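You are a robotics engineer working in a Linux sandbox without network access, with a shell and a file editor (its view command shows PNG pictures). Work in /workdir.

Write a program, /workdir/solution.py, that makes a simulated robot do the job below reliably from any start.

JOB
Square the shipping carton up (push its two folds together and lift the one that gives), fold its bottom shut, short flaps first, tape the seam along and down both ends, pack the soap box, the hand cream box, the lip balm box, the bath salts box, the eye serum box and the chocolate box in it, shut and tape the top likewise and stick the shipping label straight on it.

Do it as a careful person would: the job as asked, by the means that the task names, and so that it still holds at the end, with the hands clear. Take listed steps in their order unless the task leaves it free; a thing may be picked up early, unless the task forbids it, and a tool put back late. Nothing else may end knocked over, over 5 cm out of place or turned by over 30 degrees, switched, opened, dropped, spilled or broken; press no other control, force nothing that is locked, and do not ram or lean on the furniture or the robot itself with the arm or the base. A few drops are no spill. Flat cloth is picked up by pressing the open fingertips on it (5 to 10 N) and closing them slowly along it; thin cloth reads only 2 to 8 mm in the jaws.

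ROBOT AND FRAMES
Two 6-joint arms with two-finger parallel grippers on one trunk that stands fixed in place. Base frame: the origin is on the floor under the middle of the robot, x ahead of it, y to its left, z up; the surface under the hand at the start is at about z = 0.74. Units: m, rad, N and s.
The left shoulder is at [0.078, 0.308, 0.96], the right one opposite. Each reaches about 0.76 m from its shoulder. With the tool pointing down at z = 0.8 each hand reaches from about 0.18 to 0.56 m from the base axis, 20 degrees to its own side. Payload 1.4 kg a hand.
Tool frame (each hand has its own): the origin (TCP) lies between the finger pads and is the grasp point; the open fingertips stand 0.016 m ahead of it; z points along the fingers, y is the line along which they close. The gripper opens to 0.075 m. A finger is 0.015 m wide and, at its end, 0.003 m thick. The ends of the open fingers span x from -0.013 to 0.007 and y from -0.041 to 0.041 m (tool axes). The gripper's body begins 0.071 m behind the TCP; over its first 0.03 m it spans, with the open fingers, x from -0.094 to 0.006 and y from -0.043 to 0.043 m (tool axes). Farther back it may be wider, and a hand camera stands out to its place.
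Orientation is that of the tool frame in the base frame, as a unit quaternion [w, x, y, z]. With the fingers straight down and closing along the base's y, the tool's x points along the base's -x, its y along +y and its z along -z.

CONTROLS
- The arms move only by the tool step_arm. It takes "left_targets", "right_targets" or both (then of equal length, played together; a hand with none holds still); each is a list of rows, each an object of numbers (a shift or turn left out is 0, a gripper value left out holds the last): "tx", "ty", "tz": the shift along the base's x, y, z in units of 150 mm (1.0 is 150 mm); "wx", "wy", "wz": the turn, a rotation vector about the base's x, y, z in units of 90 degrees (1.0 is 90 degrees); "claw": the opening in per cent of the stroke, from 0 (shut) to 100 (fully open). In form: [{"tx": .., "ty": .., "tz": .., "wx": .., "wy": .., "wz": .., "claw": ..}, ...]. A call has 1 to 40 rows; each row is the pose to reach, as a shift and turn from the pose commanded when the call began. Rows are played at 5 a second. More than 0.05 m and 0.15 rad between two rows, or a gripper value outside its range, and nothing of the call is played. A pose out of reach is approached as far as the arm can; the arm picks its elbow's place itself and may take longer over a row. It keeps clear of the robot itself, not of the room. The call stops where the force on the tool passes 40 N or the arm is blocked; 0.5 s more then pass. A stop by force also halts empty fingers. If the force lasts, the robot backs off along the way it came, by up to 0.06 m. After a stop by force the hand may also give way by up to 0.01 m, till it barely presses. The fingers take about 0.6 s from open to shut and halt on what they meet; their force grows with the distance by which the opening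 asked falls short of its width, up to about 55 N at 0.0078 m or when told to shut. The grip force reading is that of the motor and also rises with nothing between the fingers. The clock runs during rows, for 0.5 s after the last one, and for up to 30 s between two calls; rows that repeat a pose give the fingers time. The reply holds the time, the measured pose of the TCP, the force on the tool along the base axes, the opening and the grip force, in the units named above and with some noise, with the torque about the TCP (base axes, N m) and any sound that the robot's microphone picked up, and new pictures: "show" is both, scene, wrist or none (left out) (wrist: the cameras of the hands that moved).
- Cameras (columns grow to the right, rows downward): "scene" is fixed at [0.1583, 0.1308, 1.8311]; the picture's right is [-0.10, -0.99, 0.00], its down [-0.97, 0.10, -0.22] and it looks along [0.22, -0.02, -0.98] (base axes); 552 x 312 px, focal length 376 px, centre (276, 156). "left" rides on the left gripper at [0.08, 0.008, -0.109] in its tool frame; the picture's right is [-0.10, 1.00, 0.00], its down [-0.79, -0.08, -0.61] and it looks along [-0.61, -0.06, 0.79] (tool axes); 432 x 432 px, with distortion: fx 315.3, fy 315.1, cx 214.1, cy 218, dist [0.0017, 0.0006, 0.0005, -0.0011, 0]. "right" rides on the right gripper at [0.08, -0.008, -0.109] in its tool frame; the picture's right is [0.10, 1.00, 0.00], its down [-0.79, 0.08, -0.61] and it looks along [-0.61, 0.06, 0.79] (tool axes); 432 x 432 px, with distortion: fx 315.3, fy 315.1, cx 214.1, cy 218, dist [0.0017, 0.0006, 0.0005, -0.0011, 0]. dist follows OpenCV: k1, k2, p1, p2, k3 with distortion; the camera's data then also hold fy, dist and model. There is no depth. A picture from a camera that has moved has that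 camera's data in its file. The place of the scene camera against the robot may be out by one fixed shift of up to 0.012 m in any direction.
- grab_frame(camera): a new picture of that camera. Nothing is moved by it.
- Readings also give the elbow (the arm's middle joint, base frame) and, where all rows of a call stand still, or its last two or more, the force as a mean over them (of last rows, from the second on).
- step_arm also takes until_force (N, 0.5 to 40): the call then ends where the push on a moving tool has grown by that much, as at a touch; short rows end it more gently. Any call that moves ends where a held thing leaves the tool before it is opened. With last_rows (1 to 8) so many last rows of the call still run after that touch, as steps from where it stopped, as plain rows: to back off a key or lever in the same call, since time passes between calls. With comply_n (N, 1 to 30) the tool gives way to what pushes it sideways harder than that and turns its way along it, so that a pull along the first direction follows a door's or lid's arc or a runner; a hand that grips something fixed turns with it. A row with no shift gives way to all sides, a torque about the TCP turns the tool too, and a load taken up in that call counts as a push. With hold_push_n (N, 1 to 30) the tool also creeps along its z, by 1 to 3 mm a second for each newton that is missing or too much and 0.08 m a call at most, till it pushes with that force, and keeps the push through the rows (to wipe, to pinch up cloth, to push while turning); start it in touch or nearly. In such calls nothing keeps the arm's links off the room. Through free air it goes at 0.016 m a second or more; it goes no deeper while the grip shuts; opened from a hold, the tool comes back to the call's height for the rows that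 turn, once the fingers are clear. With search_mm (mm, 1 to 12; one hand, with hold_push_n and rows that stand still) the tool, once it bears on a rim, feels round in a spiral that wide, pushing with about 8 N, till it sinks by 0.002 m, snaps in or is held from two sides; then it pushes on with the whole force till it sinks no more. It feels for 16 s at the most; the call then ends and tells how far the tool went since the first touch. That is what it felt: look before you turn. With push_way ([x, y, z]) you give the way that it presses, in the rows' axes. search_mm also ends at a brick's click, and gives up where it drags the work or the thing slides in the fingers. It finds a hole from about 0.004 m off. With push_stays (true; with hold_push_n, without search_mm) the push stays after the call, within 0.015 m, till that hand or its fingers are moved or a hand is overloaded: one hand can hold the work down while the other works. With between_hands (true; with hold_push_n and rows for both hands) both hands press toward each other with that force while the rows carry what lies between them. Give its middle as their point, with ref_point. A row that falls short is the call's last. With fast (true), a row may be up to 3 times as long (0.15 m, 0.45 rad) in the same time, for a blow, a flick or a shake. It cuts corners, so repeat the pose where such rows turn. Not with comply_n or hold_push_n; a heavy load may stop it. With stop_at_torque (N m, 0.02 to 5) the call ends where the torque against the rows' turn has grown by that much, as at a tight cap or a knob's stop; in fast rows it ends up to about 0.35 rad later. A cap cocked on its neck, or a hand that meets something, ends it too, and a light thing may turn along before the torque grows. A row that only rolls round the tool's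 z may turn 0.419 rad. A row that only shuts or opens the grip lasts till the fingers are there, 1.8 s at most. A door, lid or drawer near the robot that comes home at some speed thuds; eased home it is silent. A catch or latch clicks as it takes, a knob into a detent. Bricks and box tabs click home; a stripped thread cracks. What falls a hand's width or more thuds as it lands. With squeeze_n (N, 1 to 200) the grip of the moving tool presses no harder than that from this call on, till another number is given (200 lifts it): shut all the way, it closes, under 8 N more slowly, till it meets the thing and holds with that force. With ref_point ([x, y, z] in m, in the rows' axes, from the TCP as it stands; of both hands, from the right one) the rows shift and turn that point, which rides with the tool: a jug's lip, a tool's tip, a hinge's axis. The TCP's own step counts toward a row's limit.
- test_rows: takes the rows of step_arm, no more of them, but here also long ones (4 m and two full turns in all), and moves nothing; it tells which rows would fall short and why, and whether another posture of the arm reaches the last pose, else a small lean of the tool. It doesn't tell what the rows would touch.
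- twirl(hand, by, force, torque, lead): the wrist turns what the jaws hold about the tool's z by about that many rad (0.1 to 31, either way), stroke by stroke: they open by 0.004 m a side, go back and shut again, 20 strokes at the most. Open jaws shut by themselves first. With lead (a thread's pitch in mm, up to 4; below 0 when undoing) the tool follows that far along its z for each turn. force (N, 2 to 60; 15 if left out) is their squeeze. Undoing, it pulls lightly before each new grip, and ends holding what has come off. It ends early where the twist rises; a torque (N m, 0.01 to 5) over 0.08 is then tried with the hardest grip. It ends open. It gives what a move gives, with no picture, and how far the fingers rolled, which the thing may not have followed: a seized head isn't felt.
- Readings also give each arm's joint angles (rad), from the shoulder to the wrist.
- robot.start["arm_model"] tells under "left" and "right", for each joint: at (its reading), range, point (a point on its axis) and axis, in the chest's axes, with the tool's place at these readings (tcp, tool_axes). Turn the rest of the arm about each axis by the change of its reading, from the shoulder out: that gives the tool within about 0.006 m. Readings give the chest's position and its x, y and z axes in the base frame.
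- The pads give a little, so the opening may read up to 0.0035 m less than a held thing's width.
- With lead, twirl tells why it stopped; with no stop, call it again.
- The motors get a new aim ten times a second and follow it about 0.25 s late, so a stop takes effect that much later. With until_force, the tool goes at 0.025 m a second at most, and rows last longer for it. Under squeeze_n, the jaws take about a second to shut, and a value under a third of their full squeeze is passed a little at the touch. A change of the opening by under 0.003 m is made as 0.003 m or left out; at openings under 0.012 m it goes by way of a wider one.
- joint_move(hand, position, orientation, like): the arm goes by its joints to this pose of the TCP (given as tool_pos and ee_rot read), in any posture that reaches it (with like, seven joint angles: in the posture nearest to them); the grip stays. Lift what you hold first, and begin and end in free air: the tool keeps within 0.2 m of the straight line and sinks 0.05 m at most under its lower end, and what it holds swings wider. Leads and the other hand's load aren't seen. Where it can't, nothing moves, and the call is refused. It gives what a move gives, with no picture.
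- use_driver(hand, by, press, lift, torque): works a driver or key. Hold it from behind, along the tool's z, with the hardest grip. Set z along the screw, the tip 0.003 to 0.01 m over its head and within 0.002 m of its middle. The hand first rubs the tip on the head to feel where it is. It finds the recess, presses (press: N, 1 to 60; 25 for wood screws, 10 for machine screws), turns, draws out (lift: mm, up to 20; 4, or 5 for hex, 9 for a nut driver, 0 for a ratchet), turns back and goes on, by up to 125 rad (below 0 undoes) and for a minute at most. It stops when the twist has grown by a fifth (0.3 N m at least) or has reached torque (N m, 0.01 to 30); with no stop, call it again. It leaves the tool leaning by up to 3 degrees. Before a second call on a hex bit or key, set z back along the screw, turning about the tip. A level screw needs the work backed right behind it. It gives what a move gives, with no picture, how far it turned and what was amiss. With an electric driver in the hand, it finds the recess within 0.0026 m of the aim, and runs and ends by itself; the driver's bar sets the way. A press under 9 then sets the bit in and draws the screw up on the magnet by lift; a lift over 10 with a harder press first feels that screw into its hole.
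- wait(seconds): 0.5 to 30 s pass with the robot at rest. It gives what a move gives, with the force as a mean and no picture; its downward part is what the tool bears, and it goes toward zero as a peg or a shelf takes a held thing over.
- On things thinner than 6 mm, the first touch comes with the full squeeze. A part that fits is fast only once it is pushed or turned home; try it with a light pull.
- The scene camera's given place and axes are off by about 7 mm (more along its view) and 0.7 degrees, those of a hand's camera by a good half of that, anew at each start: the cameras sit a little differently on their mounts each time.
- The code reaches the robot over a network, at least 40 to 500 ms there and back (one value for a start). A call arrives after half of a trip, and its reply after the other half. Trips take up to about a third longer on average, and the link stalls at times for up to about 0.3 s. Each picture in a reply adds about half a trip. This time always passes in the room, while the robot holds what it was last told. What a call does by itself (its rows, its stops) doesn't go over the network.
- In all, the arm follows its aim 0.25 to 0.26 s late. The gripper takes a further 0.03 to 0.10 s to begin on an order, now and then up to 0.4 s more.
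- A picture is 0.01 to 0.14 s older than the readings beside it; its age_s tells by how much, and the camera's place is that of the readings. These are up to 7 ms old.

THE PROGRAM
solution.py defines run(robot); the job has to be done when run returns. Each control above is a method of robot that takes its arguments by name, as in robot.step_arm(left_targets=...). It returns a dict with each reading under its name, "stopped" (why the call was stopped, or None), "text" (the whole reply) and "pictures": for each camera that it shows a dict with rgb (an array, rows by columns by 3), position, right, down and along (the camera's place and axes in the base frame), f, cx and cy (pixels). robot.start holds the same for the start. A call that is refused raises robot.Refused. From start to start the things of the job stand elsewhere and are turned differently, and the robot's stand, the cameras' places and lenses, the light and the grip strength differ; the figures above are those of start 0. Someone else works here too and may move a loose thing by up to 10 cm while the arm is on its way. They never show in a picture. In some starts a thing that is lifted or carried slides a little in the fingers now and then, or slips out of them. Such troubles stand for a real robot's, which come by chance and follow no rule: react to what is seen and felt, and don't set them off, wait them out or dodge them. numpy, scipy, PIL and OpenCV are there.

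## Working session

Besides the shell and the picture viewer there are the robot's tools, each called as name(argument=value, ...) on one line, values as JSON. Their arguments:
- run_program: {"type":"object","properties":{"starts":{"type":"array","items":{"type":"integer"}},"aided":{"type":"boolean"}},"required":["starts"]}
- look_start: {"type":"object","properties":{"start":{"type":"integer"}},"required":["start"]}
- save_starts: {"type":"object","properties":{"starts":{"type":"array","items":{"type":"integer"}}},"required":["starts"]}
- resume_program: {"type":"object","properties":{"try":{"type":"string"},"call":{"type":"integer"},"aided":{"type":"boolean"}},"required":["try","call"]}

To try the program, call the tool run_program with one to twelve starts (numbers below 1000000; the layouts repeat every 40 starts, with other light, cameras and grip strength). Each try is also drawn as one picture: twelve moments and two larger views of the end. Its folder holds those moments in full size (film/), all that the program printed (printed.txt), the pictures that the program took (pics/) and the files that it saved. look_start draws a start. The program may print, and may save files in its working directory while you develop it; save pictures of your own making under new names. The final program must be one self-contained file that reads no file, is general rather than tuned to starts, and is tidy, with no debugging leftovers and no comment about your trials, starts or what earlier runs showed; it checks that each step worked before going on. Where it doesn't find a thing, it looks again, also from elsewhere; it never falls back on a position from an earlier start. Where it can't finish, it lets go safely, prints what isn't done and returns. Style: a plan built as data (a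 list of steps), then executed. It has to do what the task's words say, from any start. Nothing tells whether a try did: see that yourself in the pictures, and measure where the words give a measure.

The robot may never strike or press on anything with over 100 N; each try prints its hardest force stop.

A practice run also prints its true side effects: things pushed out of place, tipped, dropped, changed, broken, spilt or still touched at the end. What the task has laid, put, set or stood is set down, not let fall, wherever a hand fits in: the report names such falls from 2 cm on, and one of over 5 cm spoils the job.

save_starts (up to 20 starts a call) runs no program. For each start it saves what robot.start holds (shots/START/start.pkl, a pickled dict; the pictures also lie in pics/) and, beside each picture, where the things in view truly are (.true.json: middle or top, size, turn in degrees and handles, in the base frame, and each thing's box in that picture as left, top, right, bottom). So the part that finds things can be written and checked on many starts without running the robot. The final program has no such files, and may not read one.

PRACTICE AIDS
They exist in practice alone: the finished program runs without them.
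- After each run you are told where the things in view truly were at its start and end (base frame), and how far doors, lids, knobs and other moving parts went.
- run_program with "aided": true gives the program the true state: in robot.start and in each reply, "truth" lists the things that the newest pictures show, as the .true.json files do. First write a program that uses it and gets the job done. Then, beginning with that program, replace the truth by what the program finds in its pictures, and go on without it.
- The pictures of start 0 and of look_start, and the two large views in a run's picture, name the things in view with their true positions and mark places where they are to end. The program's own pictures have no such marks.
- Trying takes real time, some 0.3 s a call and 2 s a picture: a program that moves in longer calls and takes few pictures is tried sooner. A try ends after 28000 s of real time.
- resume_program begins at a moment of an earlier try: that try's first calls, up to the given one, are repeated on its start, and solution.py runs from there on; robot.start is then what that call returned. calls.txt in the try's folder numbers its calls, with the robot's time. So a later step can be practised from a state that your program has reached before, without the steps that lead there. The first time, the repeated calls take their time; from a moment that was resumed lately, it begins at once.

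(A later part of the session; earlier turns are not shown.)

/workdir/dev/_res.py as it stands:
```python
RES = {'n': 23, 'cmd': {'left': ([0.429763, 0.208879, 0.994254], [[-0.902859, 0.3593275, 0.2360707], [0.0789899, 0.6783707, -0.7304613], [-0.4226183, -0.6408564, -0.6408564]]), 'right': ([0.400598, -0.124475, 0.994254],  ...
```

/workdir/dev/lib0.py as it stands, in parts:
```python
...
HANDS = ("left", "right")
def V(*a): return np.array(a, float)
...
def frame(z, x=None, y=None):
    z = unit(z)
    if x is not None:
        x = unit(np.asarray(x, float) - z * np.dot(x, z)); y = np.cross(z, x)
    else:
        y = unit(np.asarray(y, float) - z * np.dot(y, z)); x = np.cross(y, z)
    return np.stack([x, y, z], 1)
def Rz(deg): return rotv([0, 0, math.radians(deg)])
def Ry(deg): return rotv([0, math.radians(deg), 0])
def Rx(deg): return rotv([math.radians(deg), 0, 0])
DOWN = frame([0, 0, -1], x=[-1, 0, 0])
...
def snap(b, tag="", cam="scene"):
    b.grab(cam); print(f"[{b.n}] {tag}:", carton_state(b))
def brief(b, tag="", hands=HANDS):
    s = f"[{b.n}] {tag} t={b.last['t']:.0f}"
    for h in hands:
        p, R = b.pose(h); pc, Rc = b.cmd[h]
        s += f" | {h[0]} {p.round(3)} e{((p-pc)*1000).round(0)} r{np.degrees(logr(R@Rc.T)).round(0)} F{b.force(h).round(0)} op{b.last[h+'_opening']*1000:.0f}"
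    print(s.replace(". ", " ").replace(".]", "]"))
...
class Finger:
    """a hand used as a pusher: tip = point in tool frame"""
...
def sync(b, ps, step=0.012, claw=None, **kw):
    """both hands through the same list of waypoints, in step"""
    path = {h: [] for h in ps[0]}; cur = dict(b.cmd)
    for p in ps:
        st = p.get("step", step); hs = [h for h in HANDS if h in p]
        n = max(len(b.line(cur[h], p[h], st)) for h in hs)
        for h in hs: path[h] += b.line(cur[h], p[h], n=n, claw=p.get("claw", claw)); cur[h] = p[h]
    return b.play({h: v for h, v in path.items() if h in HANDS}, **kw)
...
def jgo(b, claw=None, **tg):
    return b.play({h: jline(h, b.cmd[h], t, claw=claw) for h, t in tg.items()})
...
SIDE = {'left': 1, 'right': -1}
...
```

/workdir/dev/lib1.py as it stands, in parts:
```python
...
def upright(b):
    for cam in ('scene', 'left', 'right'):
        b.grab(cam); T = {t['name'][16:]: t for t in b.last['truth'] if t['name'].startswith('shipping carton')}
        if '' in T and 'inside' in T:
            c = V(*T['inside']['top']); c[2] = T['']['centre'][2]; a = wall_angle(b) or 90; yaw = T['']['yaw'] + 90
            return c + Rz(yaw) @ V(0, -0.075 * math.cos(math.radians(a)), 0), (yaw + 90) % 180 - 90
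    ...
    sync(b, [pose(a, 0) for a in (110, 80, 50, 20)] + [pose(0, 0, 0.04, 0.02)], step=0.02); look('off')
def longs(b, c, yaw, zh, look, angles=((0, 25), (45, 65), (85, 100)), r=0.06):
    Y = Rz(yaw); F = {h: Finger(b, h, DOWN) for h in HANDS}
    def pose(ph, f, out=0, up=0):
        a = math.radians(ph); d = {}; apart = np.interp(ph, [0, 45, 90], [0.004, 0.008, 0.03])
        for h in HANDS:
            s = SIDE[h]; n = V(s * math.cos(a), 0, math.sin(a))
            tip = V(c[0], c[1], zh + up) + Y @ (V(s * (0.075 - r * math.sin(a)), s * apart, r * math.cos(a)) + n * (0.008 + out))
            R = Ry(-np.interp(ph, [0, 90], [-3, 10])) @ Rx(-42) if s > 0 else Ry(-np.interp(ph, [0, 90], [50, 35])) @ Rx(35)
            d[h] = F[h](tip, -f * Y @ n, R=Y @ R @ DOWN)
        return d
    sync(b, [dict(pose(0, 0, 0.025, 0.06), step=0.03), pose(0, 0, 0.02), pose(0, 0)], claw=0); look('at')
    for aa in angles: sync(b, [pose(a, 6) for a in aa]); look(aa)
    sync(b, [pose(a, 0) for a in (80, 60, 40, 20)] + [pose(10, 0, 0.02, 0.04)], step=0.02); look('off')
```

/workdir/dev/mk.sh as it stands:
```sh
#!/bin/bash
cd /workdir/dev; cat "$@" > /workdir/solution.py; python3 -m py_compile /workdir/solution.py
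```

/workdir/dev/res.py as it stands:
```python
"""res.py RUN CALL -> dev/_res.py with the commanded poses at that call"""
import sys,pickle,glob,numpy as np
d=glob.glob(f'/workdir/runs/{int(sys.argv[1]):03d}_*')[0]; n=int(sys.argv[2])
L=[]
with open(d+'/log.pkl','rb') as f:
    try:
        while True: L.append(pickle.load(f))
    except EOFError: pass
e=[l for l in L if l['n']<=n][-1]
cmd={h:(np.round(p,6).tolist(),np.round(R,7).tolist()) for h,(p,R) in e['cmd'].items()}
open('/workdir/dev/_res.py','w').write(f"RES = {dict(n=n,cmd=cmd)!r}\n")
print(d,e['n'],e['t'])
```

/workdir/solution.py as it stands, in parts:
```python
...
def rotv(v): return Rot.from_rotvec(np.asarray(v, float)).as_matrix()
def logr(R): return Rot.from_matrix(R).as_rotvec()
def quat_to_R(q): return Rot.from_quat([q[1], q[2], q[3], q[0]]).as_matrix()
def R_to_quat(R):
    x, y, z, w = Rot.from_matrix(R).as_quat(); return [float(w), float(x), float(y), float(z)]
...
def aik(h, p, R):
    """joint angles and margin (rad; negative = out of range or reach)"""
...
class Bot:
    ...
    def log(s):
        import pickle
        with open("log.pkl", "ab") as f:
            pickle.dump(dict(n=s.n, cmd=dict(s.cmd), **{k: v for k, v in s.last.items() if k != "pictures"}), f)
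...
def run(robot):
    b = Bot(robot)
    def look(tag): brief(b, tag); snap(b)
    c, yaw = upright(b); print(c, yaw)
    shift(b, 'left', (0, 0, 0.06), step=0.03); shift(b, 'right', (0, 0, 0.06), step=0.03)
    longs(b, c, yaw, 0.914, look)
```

```bash
cd /workdir; ls runs/036_start13 runs/036_start13/film runs/036_start13/pics; cat runs/036_start13/printed.txt | tail -30; cat shots/13/pics/000_scene.true.json | python3 -c "
import json,sys
d=json.load(sys.stdin)
for t in (d if isinstance(d,list) else d.get('things',d)): print(t)
" | cut -c1-400
```

```text
runs/036_start13:
calls.txt
film
film.png
log.pkl
pics
printed.txt
solution.py

runs/036_start13/film:
00_0s.png
01_8s.png
02_15s.png
03_21s.png
04_26s.png
05_26s.png
06_32s.png
07_32s.png
08_34s.png
09_35s.png
10_39s.png
11_39s.png

runs/036_start13/pics:
017_scene.json
017_scene.png
018_scene.json
018_scene.png
022_scene.json
022_scene.png
024_scene.json
024_scene.png
026_scene.json
026_scene.png
028_scene.json
028_scene.png
[0.41994361 0.04178552 0.864     ] -5.0
[16] (0, 30) t=32 | l [0.418 0.14  0.972] e[ 5 11  6] r[ 1 -2  1] F[4 4 4] op0 | r [ 0.403 -0.056  0.974] e[  4 -10   7] r[-0 -1 -1] F[-2 -6  2] op0
[17] : C[0.341, 0.045, 0.864] yaw -94.0 tilt 90 Bb=-0.2 Bw=89.7 Fb=0.1 Lb=25.2 Lw=90.3 Rt=-1.3 Rw=90.3
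[18] (60, 90) t=34 | l [0.418 0.109 0.93 ] e[  6 -11  23] r[-4 -3 -1] F[ 1 -0  7] op0 | r [ 0.406 -0.026  0.926] e[11 15 25] r[ 5 -4  1] F[-2  0  3] op0
[19] : C[0.341, 0.045, 0.864] yaw -94.0 tilt 90 Bb=-0.6 Bw=89.7 Fb=0.1 Lb=87.1 Lw=90.3 Rb=98.4 Rw=90.3
[20] (115, 135) t=35 | l [0.42  0.126 0.892] e[  3 -18  19] r[-5 -2 -1] F[-2 -2  4] op0 | r [ 0.407 -0.04   0.895] e[12 26 29] r[ 7 -4  1] F[0 3 6] op0
[21] : C[0.341, 0.045, 0.864] yaw -94.0 tilt 90 Bw=89.7 Lb=140.1 Lt=0 Lw=90.3 Rb=140.1 Rt=-1.3 Rw=90.3
[22] off t=39 | l [0.428 0.209 0.993] e[-2  0 -2] r[ 0 -0  0] F[ 0 -0  0] op0 | r [ 0.401 -0.124  0.993] e[ 1  1 -1] r[-0  0 -0] F[3 1 0] op0
[23] : C[0.366, 0.042, 0.864] yaw -93.0 tilt 90 Bb=-1.2 Bw=90.9 Fb=0.1 Lb=74.2 Lt=0 Lw=89.1 Rb=75.3
{'name': 'shipping carton', 'centre': [0.485, 0.11, 0.742], 'size': [0.22, 0.096, 0.004], 'yaw': -90.0, 'tilt': 0, 'foot_top_z': [0.74, 0.743]}
{'name': 'soap box', 'centre': [0.39, 0.31, 0.754], 'size': [0.052, 0.028, 0.078], 'yaw': -86.0, 'tilt': 90, 'foot_top_z': [0.74, 0.768]}
{'name': 'shipping carton inside', 'top': [0.443, 0.11, 0.818], 'size': [0.208, 0.138], 'yaw': -90.0}
{'name': 'hand cream box', 'centre': [0.39, 0.405, 0.755], 'size': [0.04, 0.03, 0.095], 'yaw': -95.0, 'tilt': 90, 'foot_top_z': [0.74, 0.77]}
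{'name': 'lip balm box', 'centre': [0.512, 0.31, 0.752], 'size': [0.03, 0.024, 0.072], 'yaw': -93.0, 'tilt': 90, 'foot_top_z': [0.74, 0.764], 'box': [265, 104, 282, 115]}
{'name': 'bath salts box', 'centre': [0.512, 0.405, 0.756], 'size': [0.05, 0.032, 0.075], 'yaw': -84.0, 'tilt': 90, 'foot_top_z': [0.74, 0.772], 'box': [260, 86, 277, 103]}
{'name': 'eye serum box', 'centre': [0.634, 0.31, 0.756], 'size': [0.032, 0.032, 0.085], 'yaw': -88.0, 'tilt': 90, 'foot_top_z': [0.74, 0.772], 'box': [289, 96, 310, 110]}
{'name': 'chocolate box', 'centre': [0.634, 0.405, 0.751], 'size': [0.054, 0.022, 0.085], 'yaw': -94.0, 'tilt': 90, 'foot_top_z': [0.74, 0.762], 'box': [282, 83, 303, 97]}
{'name': 'shipping label', 'centre': [0.47, -0.41, 0.815], 'size': [0.076, 0.114, 0.0], 'yaw': -90.0, 'tilt': 0, 'foot_top_z': [0.814, 0.816], 'box': [313, 256, 361, 297]}
{'name': 'shipping carton back bottom flap', 'centre': [0.399, -0.04, 0.751], 'handles': [[0.369, -0.076, 0.751]], 'moves': 'turns', 'axis': [0.0, -1.0, 0.0], 'pivot': [0.437, -0.04, 0.751], 'now': 0.0, 'shut_open': [90.0, 0.0], 'box': [255, 157, 292, 212]}
{'name': 'shipping carton front bottom flap', 'centre': [0.399, 0.11, 0.742], 'handles': [[0.369, 0.146, 0.742]], 'moves': 'turns', 'axis': [0.0, 1.0, 0.0], 'pivot': [0.437, 0.11, 0.742], 'now': 0.0, 'shut_open': [90.0, 0.0], 'box': [247, 139, 273, 178]}
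{'name': 'shipping carton left bottom flap', 'centre': [0.403, 0.145, 0.748], 'handles': [[0.373, 0.121, 0.749]], 'moves': 'turns', 'axis': [0.0, -1.0, 0.03], 'pivot': [0.441, 0.145, 0.748], 'now': 0.0, 'shut_open': [90.0, 0.0], 'box': [248, 130, 274, 161]}
{'name': 'shipping carton back wall', 'centre': [0.485, -0.04, 0.751], 'moves': 'turns', 'axis': [-1.0, 0.0, 0.0], 'pivot': [0.485, -0.15, 0.749], 'now': 178.0, 'shut_open': [90.0, 0.0], 'box': [274, 151, 319, 207]}
{'name': 'shipping carton left wall', 'centre': [0.485, 0.145, 0.748], 'moves': 'turns', 'axis': [-1.0, 0.0, 0.0], 'pivot': [0.485, 0.07, 0.749], 'now': 2.0, 'shut_open': [90.0, 0.0], 'box': [263, 124, 296, 156]}
{'name': 'shipping carton back top flap', 'centre': [0.571, -0.04, 0.751], 'handles': [[0.601, -0.04, 0.751]], 'moves': 'turns', 'axis': [0.0, 1.0, 0.0], 'pivot': [0.533, -0.04, 0.751], 'now': 0.0, 'shut_open': [90.0, 0.0], 'box': [297, 147, 338, 199]}
{'name': 'shipping carton front top flap', 'centre': [0.571, 0.11, 0.742], 'handles': [[0.601, 0.11, 0.742]], 'moves': 'turns', 'axis': [0.0, -1.0, 0.0], 'pivot': [0.533, 0.11, 0.742], 'now': 0.0, 'shut_open': [90.0, 0.0]}
```

View /workdir/start0/pics/000_scene.png

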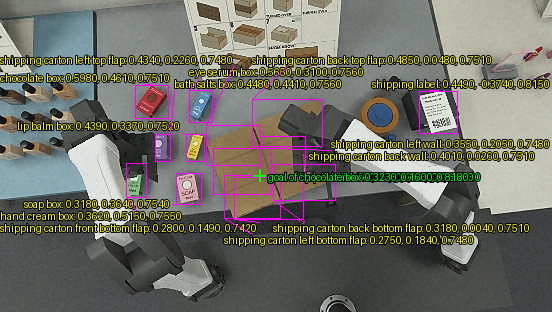

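View /workdir/runs/036_start13/film.png

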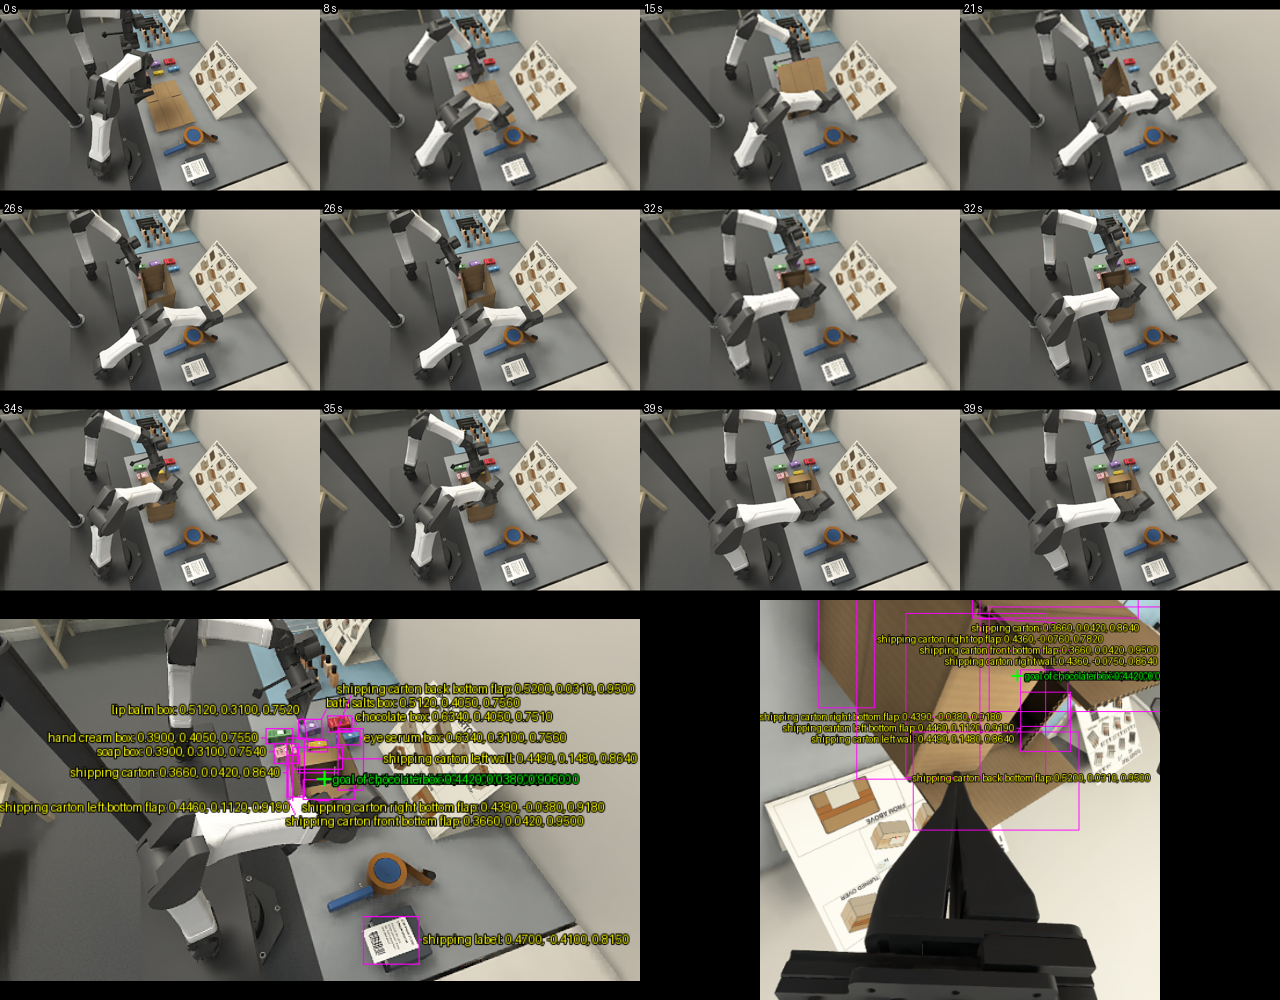

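```bash
cd /workdir; cat dev/e11.py; cat dev/e12.py; ls pics | head; ls dev/*.png /tmp/*.png 2>/dev/null | head -50
```

```text
def run(robot):
    b = Bot(robot)
    c0 = V(0.509, -0.253, 0.769); G0 = Rz(5); up = V(0, 0, 1)
    T = Ry(-10) @ DOWN; g1 = V(-0.075, -0.018, -0.004)
    p = c0 + G0 @ g1
    b.go(right=[(p + 0.1 * up, G0 @ T), (p + 0.03 * up, G0 @ T)], claw=70)
    b.go(right=(p, G0 @ T), step=0.01); b.grip('right', 0); brief(b, 'grip', ['right'])
    gun = Gun(b, T, g1)
    G1 = Rz(-42); c1 = V(0.36, -0.22, 0.769); O = V(0, 0, 0)
    b.go(right=[gun(c0 + 0.005 * up, G0, O), gun(c0 + 0.03 * up, G0, O), gun(c1 + 0.03 * up, G1, O)], step=0.015); brief(b, 'moved', ['right'])
    b.go(right=[gun(c1 + 0.002 * up, G1, O), gun(c1, G1, O, wt=0)], step=0.006); b.grip('right', 70)
    b.go(right=(b.cmd['right'][0] + 0.12 * up, None)); b.grab('scene'); t = b.truth('blue tape gun'); print(t)
    c1 = V(*t['centre']); G1 = Rz(t['yaw'])
    T = Rz(180) @ DOWN; p = c1 + G1 @ GRIP
    print(aik('right', p, G1 @ T))
    jgo(b, right=(p + 0.12 * up, G1 @ T)); b.grab('right')
    b.go(right=(p + 0.02 * up, G1 @ T)); b.go(right=(p, G1 @ T), step=0.01); b.settle('right', p, G1 @ T, 1); b.grip('right', 0); brief(b, 'grip', ['right']); b.grab('right')
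    gun = Gun(b, T)
    b.go(right=[gun(c1 + 0.005 * up, G1, O), gun(c1 + 0.2 * up + V(-0.03, 0.1, 0), G1, O)], step=0.02); b.grab('right')
    jgo(b, right=gun(V(0.47, -0.08, 0.83), gunR(-100))); brief(b, 'up', ['right']); b.grab('right'); print(gun.at())
    jgo(b, left=cam_pose('left', V(0.33, 0.17, 0.92), V(0.50, -0.08, 0.78), V(0, 0, -1))); b.grab('left'); b.grab('scene'); print(b.truth('blue tape gun'))
def run(robot):
    b = Bot(robot); gun = Gun(b, Rz(180) @ DOWN); r = ['right']
    L = Finger(b, 'left', Rz(-55) @ Ry(-22) @ DOWN)
    jgo(b, left=L(V(0.43, 0.12, 0.79)), claw=100); L.go(V(0.43, 0.12, 0.76)); L.go(V(0.43, 0.12, 0.752), F=(0, 0, -14), step=0.005); brief(b, 'hold')
    z = 0.765; U = -115; x = 0.53
    def st(tag, *ps, step=0.01):
        b.go(right=list(ps), step=step); brief(b, tag, r); b.grab('left'); t = b.truth('shipping carton'); print('   roller', gun.at().round(3), t and t['centre'], t and t['yaw'])
    st('hover', gun(V(x, -0.115, z + 0.015), gunR(U)), step=0.02)
    st('press', gun(V(x, -0.115, z), gunR(U), F=(0, 0, -9)), step=0.005)
    st('roll', gun(V(x, -0.08, z), gunR(U), F=(0, 2, -9)))
    st('roll', gun(V(x, -0.04, z), gunR(U), F=(0, 2, -9)))
    st('lift', gun(V(x, -0.02, z + 0.015), gunR(U), F=(0, 2, 0)))
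    st('lift', gun(V(x, -0.0, z + 0.04), gunR(U), F=(0, 2, 0)))
    b.grab('scene')
m.png
m2.png
/tmp/m.png
/tmp/m0.png
/tmp/m1.png
/tmp/s0.png
```

```bash
cd /workdir/dev; cat > dry.py <<'EOF'
"""dry.py RUN CALL [START]: runs solution.py on an ideal robot, from the state logged at that call"""
import sys, pickle, glob, numpy as np, importlib.util, os, math
os.chdir('/tmp')
spec = importlib.util.spec_from_file_location('sol', '/workdir/solution.py'); S = importlib.util.module_from_spec(spec); spec.loader.exec_module(S)
d = glob.glob(f'/workdir/runs/{int(sys.argv[1]):03d}_*')[0]; n = int(sys.argv[2]); st = int(d.split('start')[1]) % 40
start = pickle.load(open(f'/workdir/shots/{st}/start.pkl', 'rb'))
L = []
with open(d + '/log.pkl', 'rb') as f:
    try:
        while True: L.append(pickle.load(f))
    except EOFError: pass
E = [l for l in L if l['n'] <= n]; later = [l for l in L if l['n'] >= n]
class Fake:
    class Refused(Exception): pass
    def __init__(s):
        s.start = dict(start); s.rows = 0; s.worst = {h: 9 for h in S.HANDS}
        if E: s.start.update({k: v for k, v in E[-1].items() if k not in ('n', 'cmd')})
        s.state = dict(s.start); s.cmd = dict(E[-1]['cmd']) if E else {h: (np.array(start[h + '_tool_pos']), S.quat_to_R(start[h + '_ee_rot'])) for h in S.HANDS}
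        if later and 'truth' in later[0]: s.state['truth'] = later[0]['truth']
    def step_arm(s, **k):
        m = 0
        for h in S.HANDS:
            rows = k.get(h + '_targets')
            if not rows: continue
            p0, R0 = s.cmd[h]; pl, Rl = p0, R0; m = len(rows)
            for r in rows:
                p = p0 + 0.15 * np.array([r.get(a, 0) for a in ('tx', 'ty', 'tz')]); R = S.rotv(math.pi / 2 * np.array([r.get(a, 0) for a in ('wx', 'wy', 'wz')])) @ R0
                if np.linalg.norm(p - pl) > 0.05 or np.linalg.norm(S.logr(R @ Rl.T)) > 0.15: print('  STEP TOO LONG', h, p.round(3))
                pl, Rl = p, R; q, mg = S.aik(h, p, R); s.worst[h] = min(s.worst[h], mg)
                if 'claw' in r: s.state[h + '_opening'] = 0.00075 * r['claw']
            s.cmd[h] = (p, R); s.state[h + '_tool_pos'] = list(p); s.state[h + '_ee_rot'] = S.R_to_quat(R); s.state[h + '_joint angles'] = list(np.insert(q, 2, 0))
        s.state['t'] += 0.2 * m + 0.7
        return dict(s.state, stopped=None, text='t:', pictures={})
    def wait(s, seconds): s.state['t'] += seconds; return dict(s.state, stopped=None, text='t:', pictures={})
    def grab_frame(s, camera): return dict(s.state, stopped=None, text='t:', pictures={camera: start['pictures'][camera]})
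S.DRY = True; S.Bot.log = lambda s: None
if '-q' in sys.argv: S.brief = lambda *a, **k: None; S.snap = lambda *a, **k: None
f = Fake(); S.run(f); print('dry: t', round(f.state['t']), 'worst margin', {h: round(v, 2) for h, v in f.worst.items()})
EOF
python3 - <<'EOF'
import json,glob,numpy as np
for n in range(40):
    T={}
    for f in glob.glob(f'/workdir/shots/{n}/pics/*.true.json'):
        d=json.load(open(f))
        for t in (d if isinstance(d,list) else d.get('things',d)): T[t['name']]=t
    g=lambda k:(f"{T[k]['centre'][0]:.2f},{T[k]['centre'][1]:+.2f},{T[k]['yaw']:+4.0f}" if k in T else '      -       ')
    B=np.array([t['centre'][:2] for k,t in T.items() if k.endswith(' box')])
    print(n,'C',g('shipping carton'),'G',g('blue tape gun'),'L',g('shipping label'),'B',len(B),B.min(0).round(2),B.max(0).round(2))
EOF
```

```text
0 C 0.36,+0.17, -75 G       -        L 0.45,-0.37, -84 B 6 [0.32 0.31] [0.6  0.52]
1 C 0.38,+0.09, -80 G       -        L 0.31,-0.42, -97 B 6 [0.22 0.29] [0.55 0.41]
2 C 0.39,+0.05,-116 G       -        L 0.42,-0.46, -96 B 6 [0.26 0.24] [0.55 0.38]
3 C 0.40,+0.05, -84 G       -        L 0.41,-0.47, -96 B 6 [0.41 0.25] [0.66 0.45]
4 C       -        G 0.39,-0.18,  -7 L 0.36,-0.36, -88 B 6 [0.26 0.34] [0.56 0.49]
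5 C 0.52,+0.15, -86 G 0.51,-0.21, +11 L       -        B 6 [0.38 0.31] [0.67 0.47]
6 C 0.54,+0.15, -81 G 0.54,-0.21,  +6 L 0.53,-0.37, -89 B 6 [0.37 0.33] [0.67 0.49]
7 C 0.48,+0.08, -80 G       -        L       -        B 6 [0.38 0.25] [0.65 0.4 ]
8 C 0.47,+0.23, -83 G 0.48,-0.11,  +0 L 0.41,-0.32, -89 B 6 [0.37 0.4 ] [0.68 0.55]
9 C       -        G 0.48,-0.22,  +6 L 0.53,-0.42, -87 B 6 [0.36 0.26] [0.66 0.44]
10 C       -        G 0.15,-0.35, -60 L 0.01,-0.53,-139 B 6 [ 0.4  -0.09] [0.7  0.19]
11 C 0.40,+0.10, -91 G       -        L       -        B 6 [0.27 0.27] [0.53 0.4 ]
12 C 0.48,+0.23, -75 G       -        L 0.56,-0.32, -76 B 6 [0.42 0.4 ] [0.63 0.59]
13 C 0.48,+0.11, -90 G       -        L 0.47,-0.41, -90 B 6 [0.39 0.31] [0.63 0.4 ]
14 C 0.43,+0.16,-123 G       -        L 0.35,-0.35, -90 B 6 [0.27 0.35] [0.53 0.53]
15 C 0.47,+0.00, -87 G       -        L 0.38,-0.52, -84 B 6 [0.26 0.17] [0.6  0.38]
16 C       -        G 0.38,-0.22, +11 L 0.39,-0.41, -93 B 6 [0.26 0.31] [0.58 0.45]
17 C 0.50,-0.02, -84 G       -        L 0.49,-0.52, -91 B 6 [0.39 0.17] [0.64 0.36]
18 C       -        G 0.47,-0.21,  +5 L 0.41,-0.37, -93 B 6 [0.32 0.33] [0.63 0.46]
19 C 0.39,+0.11, -90 G       -        L 0.37,-0.41, -90 B 6 [0.29 0.31] [0.53 0.4 ]
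20 C 0.32,+0.07, -72 G       -        L 0.31,-0.48, -91 B 6 [0.28 0.26] [0.52 0.38]
21 C 0.48,+0.06, -90 G       -        L 0.47,-0.46, -90 B 6 [0.39 0.26] [0.63 0.36]
22 C 0.34,+0.21, -85 G       -        L 0.43,-0.36,-101 B 6 [0.3  0.32] [0.58 0.48]
23 C 0.48,+0.01, -90 G       -        L 0.47,-0.51, -90 B 6 [0.39 0.21] [0.63 0.3 ]
24 C 0.44,+0.12,-127 G 0.39,-0.20,  -4 L       -        B 6 [0.27 0.34] [0.55 0.5 ]
25 C 0.43,+0.11,-109 G       -        L 0.37,-0.41, -90 B 6 [0.29 0.31] [0.53 0.4 ]
26 C       -        G 0.40,-0.17,  -2 L 0.32,-0.32, -89 B 6 [0.23 0.37] [0.52 0.56]
27 C 0.44,+0.06,-103 G       -        L 0.38,-0.47, -86 B 6 [0.32 0.21] [0.61 0.4 ]
28 C 0.37,+0.25,-105 G 0.38,-0.14,  +5 L       -        B 6 [0.28 0.37] [0.56 0.55]
29 C 0.52,+0.16, -70 G       -        L 0.43,-0.37, -87 B 6 [0.38 0.31] [0.66 0.5 ]
30 C 0.48,+0.16, -90 G       -        L       -        B 6 [0.39 0.36] [0.63 0.46]
31 C 0.49,+0.07, -89 G       -        L 0.43,-0.46,-102 B 6 [0.37 0.24] [0.65 0.38]
32 C 0.49,+0.21, -84 G 0.54,-0.12, +13 L 0.46,-0.32, -90 B 6 [0.36 0.39] [0.68 0.54]
33 C 0.44,+0.08,-112 G       -        L 0.34,-0.42, -91 B 6 [0.32 0.3 ] [0.59 0.46]
34 C 0.35,+0.05, -76 G       -        L 0.39,-0.53, -76 B 6 [0.28 0.17] [0.57 0.33]
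35 C       -        G 0.34,-0.18,  +5 L 0.35,-0.36,-101 B 6 [0.22 0.31] [0.54 0.48]
36 C       -        G       -        L 0.25,-0.31, -96 B 6 [0.25 0.38] [0.5  0.55]
37 C 0.42,+0.06,-127 G       -        L 0.30,-0.41, -88 B 6 [0.26 0.23] [0.55 0.42]
38 C 0.46,+0.18, -63 G 0.50,-0.17,  +0 L 0.44,-0.32, -96 B 6 [0.38 0.38] [0.67 0.55]
39 C       -        G       -        L 0.42,-0.46, -90 B 6 [0.34 0.26] [0.58 0.36]
```

```bash
cd /workdir/dev; python3 - <<'EOF'
s=open('lib1.py').read()
i=s.index('def longs')
s=s[:i]+'''def longs(b, c, yaw, zh, look, angles=((0, 25), (45, 65), (85, 100), (110, 125)), r=0.06):
    Y = Rz(yaw); F = {h: Finger(b, h, DOWN) for h in HANDS}
    def pose(ph, f, out=0, up=0, side=0):
        a = math.radians(ph); d = {}; apart = np.interp(ph, [0, 45, 90], [0.025, 0.025, 0.035]) + side
        for h in HANDS:
            s = SIDE[h]; n = V(s * math.cos(a), 0, math.sin(a))
            tip = V(c[0], c[1], zh + up) + Y @ (V(s * (0.075 - r * math.sin(a)), s * apart, r * math.cos(a)) + n * (0.01 + out))
            R = Ry(-np.interp(ph, [0, 90], [0, 10])) @ Rx(-np.interp(ph, [0, 30, 90], [68, 62, 42])) if s > 0 else Ry(-np.interp(ph, [0, 90], [50, 35])) @ Rx(35)
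            d[h] = F[h](tip, -f * Y @ n, R=Y @ R @ DOWN)
        return d
    sync(b, [dict(pose(0, 0, 0.025, 0.01, 0.13), step=0.03), dict(pose(0, 0, 0.02), step=0.025), pose(0, 0)], claw=0); look('at')
    for aa in angles: sync(b, [pose(a, 6) for a in aa]); look(aa)
    sync(b, [pose(a, 0) for a in (100, 80, 60, 40)] + [pose(30, 0, 0.015, 0.01), dict(pose(30, 0, 0.015, 0.02, 0.13), step=0.03)], step=0.015); look('off')
'''
open('lib1.py','w').write(s)
EOF
cat > e17.py <<'EOF'
def run(robot):
    b = Bot(robot)
    def look(tag): brief(b, tag); snap(b)
    c, yaw = upright(b); print(c, yaw)
    longs(b, c, yaw, 0.914, look)
EOF
python3 res.py 36 23; ./mk.sh _res.py lib0.py lib1.py e17.py; python3 dry.py 36 23 -q
```

```text
/workdir/runs/036_start13 22 38.8
[0.44193835 0.03682357 0.864     ] -3.0
  bias IK left [0.561 0.201 0.99 ] [-0.09  1.29  0.24  1.96  0.41 -0.38] -0.7
  bias IK left [0.549 0.071 0.98 ] [0.14 1.28 0.24 1.41 0.39 0.23] -0.2
  bias IK left [0.529 0.072 0.98 ] [0.15 1.17 0.44 1.31 0.39 0.24] -0.0
  IK! left row 2/13 e=-0.0798 p=[0.508 0.204 0.992] q=[-0.09  1.01  0.57  1.62  0.53 -0.27]
  bias IK left [0.529 0.072 0.98 ] [0.15 1.17 0.44 1.31 0.39 0.24] -0.0
  IK! left row 0/6 e=-0.0035 p=[0.524 0.07  0.982] q=[0.15 1.17 0.44 1.34 0.39 0.24]
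  bias IK left [0.517 0.202 1.006] [-0.09  1.19  0.24  1.92  0.5  -0.31] -0.38
  IK! left row 17/20 e=-0.2025 p=[0.514 0.15  1.002] q=[ 0.01  1.18  0.24  1.74  0.49 -0.09]
dry: t 54 worst margin {'left': -0.7, 'right': np.float64(0.56)}
```

```bash
cd /workdir/dev; python3 - <<'EOF'
s=open('lib1.py').read()
i=s.index('def longs')
s=s[:i]+'''def longs(b, c, yaw, zh, look, angles=((0, 25), (45, 65), (85, 100), (110, 125)), r=0.06):
    Y = Rz(yaw); F = {h: Finger(b, h, DOWN) for h in HANDS}
    def pose(ph, f, out=0, up=0, side=0):
        a = math.radians(ph); d = {}; k = lambda *v: np.interp(ph, [0, 30, 90], v)
        for h in HANDS:
            s = SIDE[h]; n = V(s * math.cos(a), 0, math.sin(a))
            tip = V(c[0], c[1], zh + up) + Y @ (V(s * (0.075 - r * math.sin(a)), s * side + (k(0.075, 0.075, 0.065) if s > 0 else -0.025), r * math.cos(a)) + n * (0.01 + out))
            R = frame([k(0.3, 0.25, 0.2), -1, -k(0.15, 0.3, 0.9)], x=[-1, 0, 0]) if s > 0 else Ry(-k(50, 45, 35)) @ Rx(35) @ DOWN
            d[h] = F[h](tip, -f * Y @ n, R=Y @ R)
        return d
    jgo(b, claw=0, **pose(0, 0, 0.025, 0.0, 0.07))
    sync(b, [dict(pose(0, 0, 0.02), step=0.025), pose(0, 0)], claw=0); look('at')
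    for aa in angles: sync(b, [pose(a, 6) for a in aa]); look(aa)
    sync(b, [pose(a, 0) for a in (100, 80, 60, 40)] + [pose(30, 0, 0.015, 0.01), dict(pose(30, 0, 0.015, 0.02, 0.07), step=0.03)], step=0.015); look('off')
'''
open('lib1.py','w').write(s)
EOF
./mk.sh _res.py lib0.py lib1.py e17.py; python3 dry.py 36 23 -q
```

```text
[0.44193835 0.03682357 0.864     ] -3.0
dry: t 54 worst margin {'left': np.float64(0.15), 'right': np.float64(0.61)}
```

resume_program(try="036_start13", call=23, aided=true)

```text
start 13: the program ran to its end; ended at 55 s after 14 calls; force stops 0; side effects: none; picture: runs/038_start13/film.png
truly, at the start (base frame, m): shipping carton middle [0.485, 0.11, 0.742], turned -90.0 degrees; soap box middle [0.39, 0.31, 0.754], turned -86.0 degrees; shipping carton inside top [0.443, 0.11, 0.818], turned -90.0 degrees; hand cream box middle [0.39, 0.405, 0.755], turned -95.0 degrees; lip balm box middle [0.512, 0.31, 0.752], turned -93.0 degrees; bath salts box middle [0.512, 0.405, 0.756], turned -84.0 degrees; eye serum box middle [0.634, 0.31, 0.756], turned -88.0 degrees; chocolate box middle [0.634, 0.405, 0.751], turned -94.0 degrees; shipping label middle [0.47, -0.41, 0.815], turned -90.0 degrees; shipping carton back bottom flap middle [0.399, -0.04, 0.751], turned to 0.0 degrees (shut 90.0, open 0.0); shipping carton front bottom flap middle [0.399, 0.11, 0.742], turned to 0.0 degrees (shut 90.0, open 0.0); shipping carton left bottom flap middle [0.403, 0.145, 0.748], turned to 0.0 degrees (shut 90.0, open 0.0); shipping carton back wall middle [0.485, -0.04, 0.751], turned to 178.0 degrees (shut 90.0, open 0.0); shipping carton left wall middle [0.485, 0.145, 0.748], turned to 2.0 degrees (shut 90.0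, open 0.0); shipping carton back top flap middle [0.571, -0.04, 0.751], turned to 0.0 degrees (shut 90.0, open 0.0); shipping carton front top flap middle [0.571, 0.11, 0.742], turned to 0.0 degrees (shut 90.0, open 0.0)
truly, at the end (base frame, m): shipping carton middle [0.379, 0.0, 0.864], turned -48.0 degrees; soap box middle [0.39, 0.31, 0.754], turned -86.0 degrees; shipping carton inside top [0.436, 0.051, 0.906], turned -48.0 degrees; hand cream box middle [0.39, 0.405, 0.755], turned -95.0 degrees; bath salts box middle [0.512, 0.405, 0.756], turned -84.0 degrees; eye serum box middle [0.634, 0.31, 0.756], turned -88.0 degrees; chocolate box middle [0.634, 0.405, 0.751], turned -94.0 degrees; shipping label middle [0.47, -0.41, 0.815], turned -90.0 degrees; shipping carton front bottom flap middle [0.38, 0.0, 0.95], turned to 1.4 degrees (shut 90.0, open 0.0); shipping carton back bottom flap middle [0.493, 0.101, 0.95], turned to 1.4 degrees (shut 90.0, open 0.0); shipping carton right bottom flap middle [0.487, -0.005, 0.918], turned to 74.5 degrees (shut 90.0, open 0.0); shipping carton back wall middle [0.494, 0.102, 0.864], turned to 90.5 degrees (shut 90.0, open 0.0); shipping carton left bottom flap middle [0.386, 0.107, 0.919], turned to 73.4 degrees (shut 90.0, open 0.0); shipping carton right wall middle [0.511, -0.032, 0.864], turned to 89.5 degrees (shut 90.0, open 0.0); shipping carton left wall middle [0.362, 0.134, 0.864], turned to 89.5 degrees (shut 90.0, open 0.0); shipping carton front top flap middle [0.379, -0.001, 0.778], turned to -0.7 degrees (shut 90.0, open 0.0)
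truly, parts that move: shipping carton back bottom flap turns from 90 (shut) to 0 (open) degrees: 0 at the start, -1.2 to 7 on the way, 1.4 at the end; shipping carton front bottom flap turns from 90 (shut) to 0 (open) degrees: 0 at the start, 0 to 7.6 on the way, 1.4 at the end; shipping carton left bottom flap turns from 90 (shut) to 0 (open) degrees: 0 at the start, 0 to 74.4 on the way, 73.4 at the end; shipping carton back wall turns from 90 (shut) to 0 (open) degrees: 178 at the start, 90.5 to 178 on the way, 90.5 at the end; shipping carton left wall turns from 90 (shut) to 0 (open) degrees: 2 at the start, 2 to 89.5 on the way, 89.5 at the end; shipping carton back top flap turns from 90 (shut) to 0 (open) degrees: 0 at the start, 0 to 0.8 on the way, 0.8 at the end; shipping carton front top flap turns from 90 (shut) to 0 (open) degrees: 0 at the start, -0.7 to 1.3 on the way, -0.7 at the end; shipping carton right bottom flap turns from 90 (shut) to 0 (open) degrees: 75.3 at the start, 74.5 to 75.3 on the way, 74.5 at the end
[0.44193835 0.03682357 0.864     ] -3.0
[26] at t=43 | l [0.529 0.123 0.973] e[ 2  0 -3] r[-0  0 -0] F[ 5  0 -0] op0 | r [0.343 0.006 0.979] e[-3 -2 -3] r[ 0  0 -0] F[-1 -2 -1] op0
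[27] : C[0.365, 0.041, 0.864] yaw -92.0 tilt 90 Bb=-0.5 Bw=92.4 Fb=0.2 Ft=1.3 Lb=74.1 Lw=87.6 Rb=75.3 Rw=87.6
[28] (0, 25) t=45 | l [0.496 0.126 0.963] e[11  8 -3] r[ 1 -2  2] F[ 3  1 -0] op0 | r [ 0.386 -0.009  0.983] e[-5  0  5] r[ 0 -0  0] F[-4 -2  1] op0
[29] : C[0.39, 0.002, 0.864] yaw -53.0 tilt 90 Bb=6.9 Bw=90.8 Fb=7.4 Ft=1 Lb=74.4 Lt=0 Lw=89.2 Rb=75.3 Rw=89.2
[30] (45, 65) t=47 | l [0.469 0.135 0.927] e[14 12 -3] r[ 1 -3  2] F[3 4 0] op0 | r [ 0.403 -0.024  0.93 ] e[ 1 -8  3] r[-1 -1 -1] F[-3 -3  3] op0
[31] : C[0.417, -0.023, 0.864] yaw -21.0 tilt 90 Bb=1.4 Bw=92.3 Fb=1 Ft=-0.5 Lb=74.1 Lw=87.7 Rb=75 Rw=87.7
[32] (85, 100) t=48 | l [0.466 0.134 0.906] e[ 7 11  8] r[ 1 -2  1] F[-1  2  2] op0 | r [ 0.399 -0.022  0.889] e[ 8 -7  5] r[-0 -1 -2] F[ 0 -2  2] op0
[33] : C[0.422, -0.025, 0.864] yaw -17.0 tilt 90 Bb=1.3 Bw=90.9 Fb=6.9 Ft=-0.5 Lb=74.3 Lw=89.1 Rb=74.9 Rw=89.1
[34] (110, 125) t=50 | l [0.483 0.134 0.878] e[ 5 10 -2] r[ 2 -1  1] F[-2  2  0] op0 | r [ 0.385 -0.015  0.868] e[13 -4 10] r[ 0 -2 -2] F[-0 -2  2] op0
[35] : C[0.417, -0.018, 0.864] yaw -19.0 tilt 90 Bb=1.2 Bw=90.7 Fb=7.6 Ft=-0.7 Lb=74.4 Lw=89.3 Rb=74.9 Rw=89.3
[36] off t=54 | l [0.512 0.193 1.002] e[-1 -0 -1] r[ 0 -0 -0] F[-4 -2 -0] op0 | r [ 0.361 -0.062  1.009] e[0 1 1] r[ 0 -0 -0] F[ 1  1 -1] op0
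[37] : C[0.379, 0.0, 0.864] yaw -48.0 tilt 90 Bb=1.4 Bw=90.5 Fb=1.4 Ft=-0.7 Lb=73.4 Lw=89.5 Rb=74.5 Rw=89.5
```

```bash
cd /workdir/dev
python3 - <<'EOF'
s=open('lib1.py').read()
i=s.index('def longs')
s=s[:i]+'''def longs(b, c, yaw, zh, look, angles=((0, 25), (45, 65), (85, 100), (110, 125)), r=0.055):
    Y = Rz(yaw); F = {h: Finger(b, h, DOWN) for h in HANDS}
    def pose(ph, f, out=0, up=0, side=0):
        a = math.radians(ph); d = {}; k = lambda *v: np.interp(ph, [0, 55, 90], v)
        for h in HANDS:
            s = SIDE[h]; n = V(s * math.cos(a), 0, math.sin(a))
            tip = V(c[0], c[1], zh + up) + Y @ (V(s * (0.075 - r * math.sin(a)), s * (side + k(0, 0, 0.02)), r * math.cos(a)) + n * (0.01 + out))
            R = Ry(-k(18, 10, 10)) @ Rx(-k(52, 48, 42)) @ Rz(-k(25, 25, 25)) if s > 0 else Ry(-k(50, 45, 40)) @ Rx(35)
            d[h] = F[h](tip, -f * Y @ n, R=Y @ R @ DOWN)
        return d
    sync(b, [dict(pose(0, 0, 0.015, 0.035, 0.08), step=0.03), dict(pose(0, 0, 0.02, 0.035), step=0.025), pose(0, 0, 0.02), pose(0, 0)], claw=0); look('at')
    for aa in angles: sync(b, [pose(a, 6) for a in aa]); look(aa)
    sync(b, [pose(a, 0) for a in (100, 80, 60, 40)] + [pose(30, 0, 0.015, 0.01), dict(pose(30, 0, 0.015, 0.02, 0.1), step=0.03)], step=0.015); look('off')
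'''
open('lib1.py','w').write(s)
EOF
./mk.sh _res.py lib0.py lib1.py e17.py; python3 dry.py 36 23 -q
```

```text
[0.44193835 0.03682357 0.864     ] -3.0
dry: t 54 worst margin {'left': 0.01, 'right': np.float64(0.77)}
```

resume_program(try="036_start13", call=23, aided=true)

```text
start 13: the program ran to its end; ended at 54 s after 13 calls; force stops 0; side effects: none; picture: runs/039_start13/film.png
truly, at the start (base frame, m): shipping carton middle [0.485, 0.11, 0.742], turned -90.0 degrees; soap box middle [0.39, 0.31, 0.754], turned -86.0 degrees; shipping carton inside top [0.443, 0.11, 0.818], turned -90.0 degrees; hand cream box middle [0.39, 0.405, 0.755], turned -95.0 degrees; lip balm box middle [0.512, 0.31, 0.752], turned -93.0 degrees; bath salts box middle [0.512, 0.405, 0.756], turned -84.0 degrees; eye serum box middle [0.634, 0.31, 0.756], turned -88.0 degrees; chocolate box middle [0.634, 0.405, 0.751], turned -94.0 degrees; shipping label middle [0.47, -0.41, 0.815], turned -90.0 degrees; shipping carton back bottom flap middle [0.399, -0.04, 0.751], turned to 0.0 degrees (shut 90.0, open 0.0); shipping carton front bottom flap middle [0.399, 0.11, 0.742], turned to 0.0 degrees (shut 90.0, open 0.0); shipping carton left bottom flap middle [0.403, 0.145, 0.748], turned to 0.0 degrees (shut 90.0, open 0.0); shipping carton back wall middle [0.485, -0.04, 0.751], turned to 178.0 degrees (shut 90.0, open 0.0); shipping carton left wall middle [0.485, 0.145, 0.748], turned to 2.0 degrees (shut 90.0, open 0.0); shipping carton back top flap middle [0.571, -0.04, 0.751], turned to 0.0 degrees (shut 90.0, open 0.0); shipping carton front top flap middle [0.571, 0.11, 0.742], turned to 0.0 degrees (shut 90.0, open 0.0)
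truly, at the end (base frame, m): shipping carton middle [0.283, 0.075, 0.864], turned -84.0 degrees; shipping carton inside top [0.359, 0.083, 0.906], turned -84.0 degrees; hand cream box middle [0.39, 0.405, 0.755], turned -95.0 degrees; lip balm box middle [0.512, 0.31, 0.752], turned -93.0 degrees; bath salts box middle [0.512, 0.405, 0.756], turned -84.0 degrees; eye serum box middle [0.634, 0.31, 0.756], turned -88.0 degrees; chocolate box middle [0.634, 0.405, 0.751], turned -94.0 degrees; shipping label middle [0.47, -0.41, 0.815], turned -90.0 degrees; shipping carton back bottom flap middle [0.435, 0.091, 0.951], turned to 0.4 degrees (shut 90.0, open 0.0); shipping carton right bottom flap middle [0.366, 0.008, 0.918], turned to 75.3 degrees (shut 90.0, open 0.0); shipping carton right wall middle [0.37, -0.028, 0.864], turned to 90.2 degrees (shut 90.0, open 0.0); shipping carton back wall middle [0.435, 0.091, 0.864], turned to 89.8 degrees (shut 90.0, open 0.0); shipping carton front bottom flap middle [0.282, 0.075, 0.95], turned to 0.1 degrees (shut 90.0, open 0.0); shipping carton left bottom flap middle [0.352, 0.158, 0.919], turned to 73.8 degrees (shut 90.0, open 0.0); shipping carton right top flap middle [0.371, -0.029, 0.782], turned to -1.3 degrees (shut 90.0, open 0.0); shipping carton left wall middle [0.348, 0.194, 0.864], turned to 90.2 degrees (shut 90.0, open 0.0)
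truly, parts that move: shipping carton back bottom flap turns from 90 (shut) to 0 (open) degrees: 0 at the start, -7.3 to 1 on the way, 0.4 at the end; shipping carton front bottom flap turns from 90 (shut) to 0 (open) degrees: 0 at the start, 0 to 0.1 on the way, 0.1 at the end; shipping carton left bottom flap turns from 90 (shut) to 0 (open) degrees: 0 at the start, 0 to 74.2 on the way, 73.8 at the end; shipping carton back wall turns from 90 (shut) to 0 (open) degrees: 178 at the start, 89.8 to 178 on the way, 89.8 at the end; shipping carton left wall turns from 90 (shut) to 0 (open) degrees: 2 at the start, 2 to 90.2 on the way, 90.2 at the end; shipping carton back top flap turns from 90 (shut) to 0 (open) degrees: 0 at the start, 0 to 0.8 on the way, 0.8 at the end; shipping carton front top flap turns from 90 (shut) to 0 (open) degrees: 0 at the start, 0 to 1.3 on the way, 1.3 at the end; shipping carton right bottom flap turns from 90 (shut) to 0 (open) degrees: 75.3 at the start, 75.2 to 125.8 on the way, 75.3 at the end
[0.44193835 0.03682357 0.864     ] -3.0
[25] at t=42 | l [0.528 0.046 0.978] e[ 4  0 -1] r[-0 -0  0] F[5 0 2] op0 | r [0.343 0.03  0.977] e[-3 -2 -1] r[-0  0 -0] F[-2  1 -1] op0
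[26] : C[0.376, 0.135, 0.864] yaw -112.0 tilt 90 Bb=0.2 Bw=92.6 Fb=0.1 Lb=74.1 Lt=0 Lw=87.4 Rb=75.2 Rt=-1.3 Rw=87.4
[27] (0, 25) t=44 | l [0.472 0.045 0.963] e[4 0 1] r[-1 -1  0] F[ 4 -1  1] op0 | r [0.388 0.016 0.972] e[-1  1  0] r[ 0 -0 -0] F[-2 -2 -2] op0
[28] : C[0.325, 0.142, 0.864] yaw -113.0 tilt 90 Bb=1 Bt=0.7 Bw=92.4 Fb=0.1 Lb=74 Lt=0 Lw=87.6 Rb=75.2 Rt=-1.3 Rw=87.6
[29] (45, 65) t=46 | l [0.455 0.06  0.934] e[ 5 -2  4] r[-1 -1  0] F[ 4 -2  2] op0 | r [0.401 0.012 0.942] e[ 4  9 20] r[ 3 -3  0] F[-1  1  2] op0
[30] : C[0.286, 0.114, 0.864] yaw -96.0 tilt 90 Bb=0.8 Bw=92.5 Fb=0.1 Lb=73.9 Lt=0 Lw=87.5 Rb=80.7 Rt=-1.3 Rw=87.5
[31] (85, 100) t=48 | l [0.463 0.074 0.915] e[ 3 -4 14] r[-1 -1  0] F[ 4 -0  6] op0 | r [0.403 0.009 0.922] e[19 20 41] r[ 6 -7  0] F[-4 -2  8] op0
[32] : C[0.272, 0.09, 0.868] yaw -87.0 tilt 92 Bb=-2.5 Bw=92.5 Fb=0.1 Ft=1.3 Lb=73.8 Lt=0 Lw=87.5 Rb=118.8 Rt=-1.3 Rw=87.5
[33] (110, 125) t=50 | l [0.478 0.074 0.914] e[-4 -3 29] r[-1  0  1] F[-2  1 12] op0 | r [0.399 0.019 0.911] e[32 25 53] r[ 8 -9 -0] F[1 1 8] op0
[34] : C[0.275, 0.089, 0.867] yaw -87.0 tilt 91 Bb=-7.3 Bw=92.1 Fb=0.1 Lb=73.8 Lt=0 Lw=87.9 Rb=125.7 Rt=-1.3 Rw=87.9
[35] off t=54 | l [0.514 0.145 1.005] e[-0 -0  1] r[ 0 -0 -0] F[-1 -0 -0] op0 | r [ 0.359 -0.067  1.003] e[ 2  1 -0] r[-0 -0 -0] F[ 1  2 -0] op0
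[36] : C[0.283, 0.075, 0.864] yaw -84.0 tilt 90 Bb=0.4 Bw=89.8 Fb=0.1 Lb=73.8 Lw=90.2 Rb=75.3 Rt=-1.3 Rw=90.2
```

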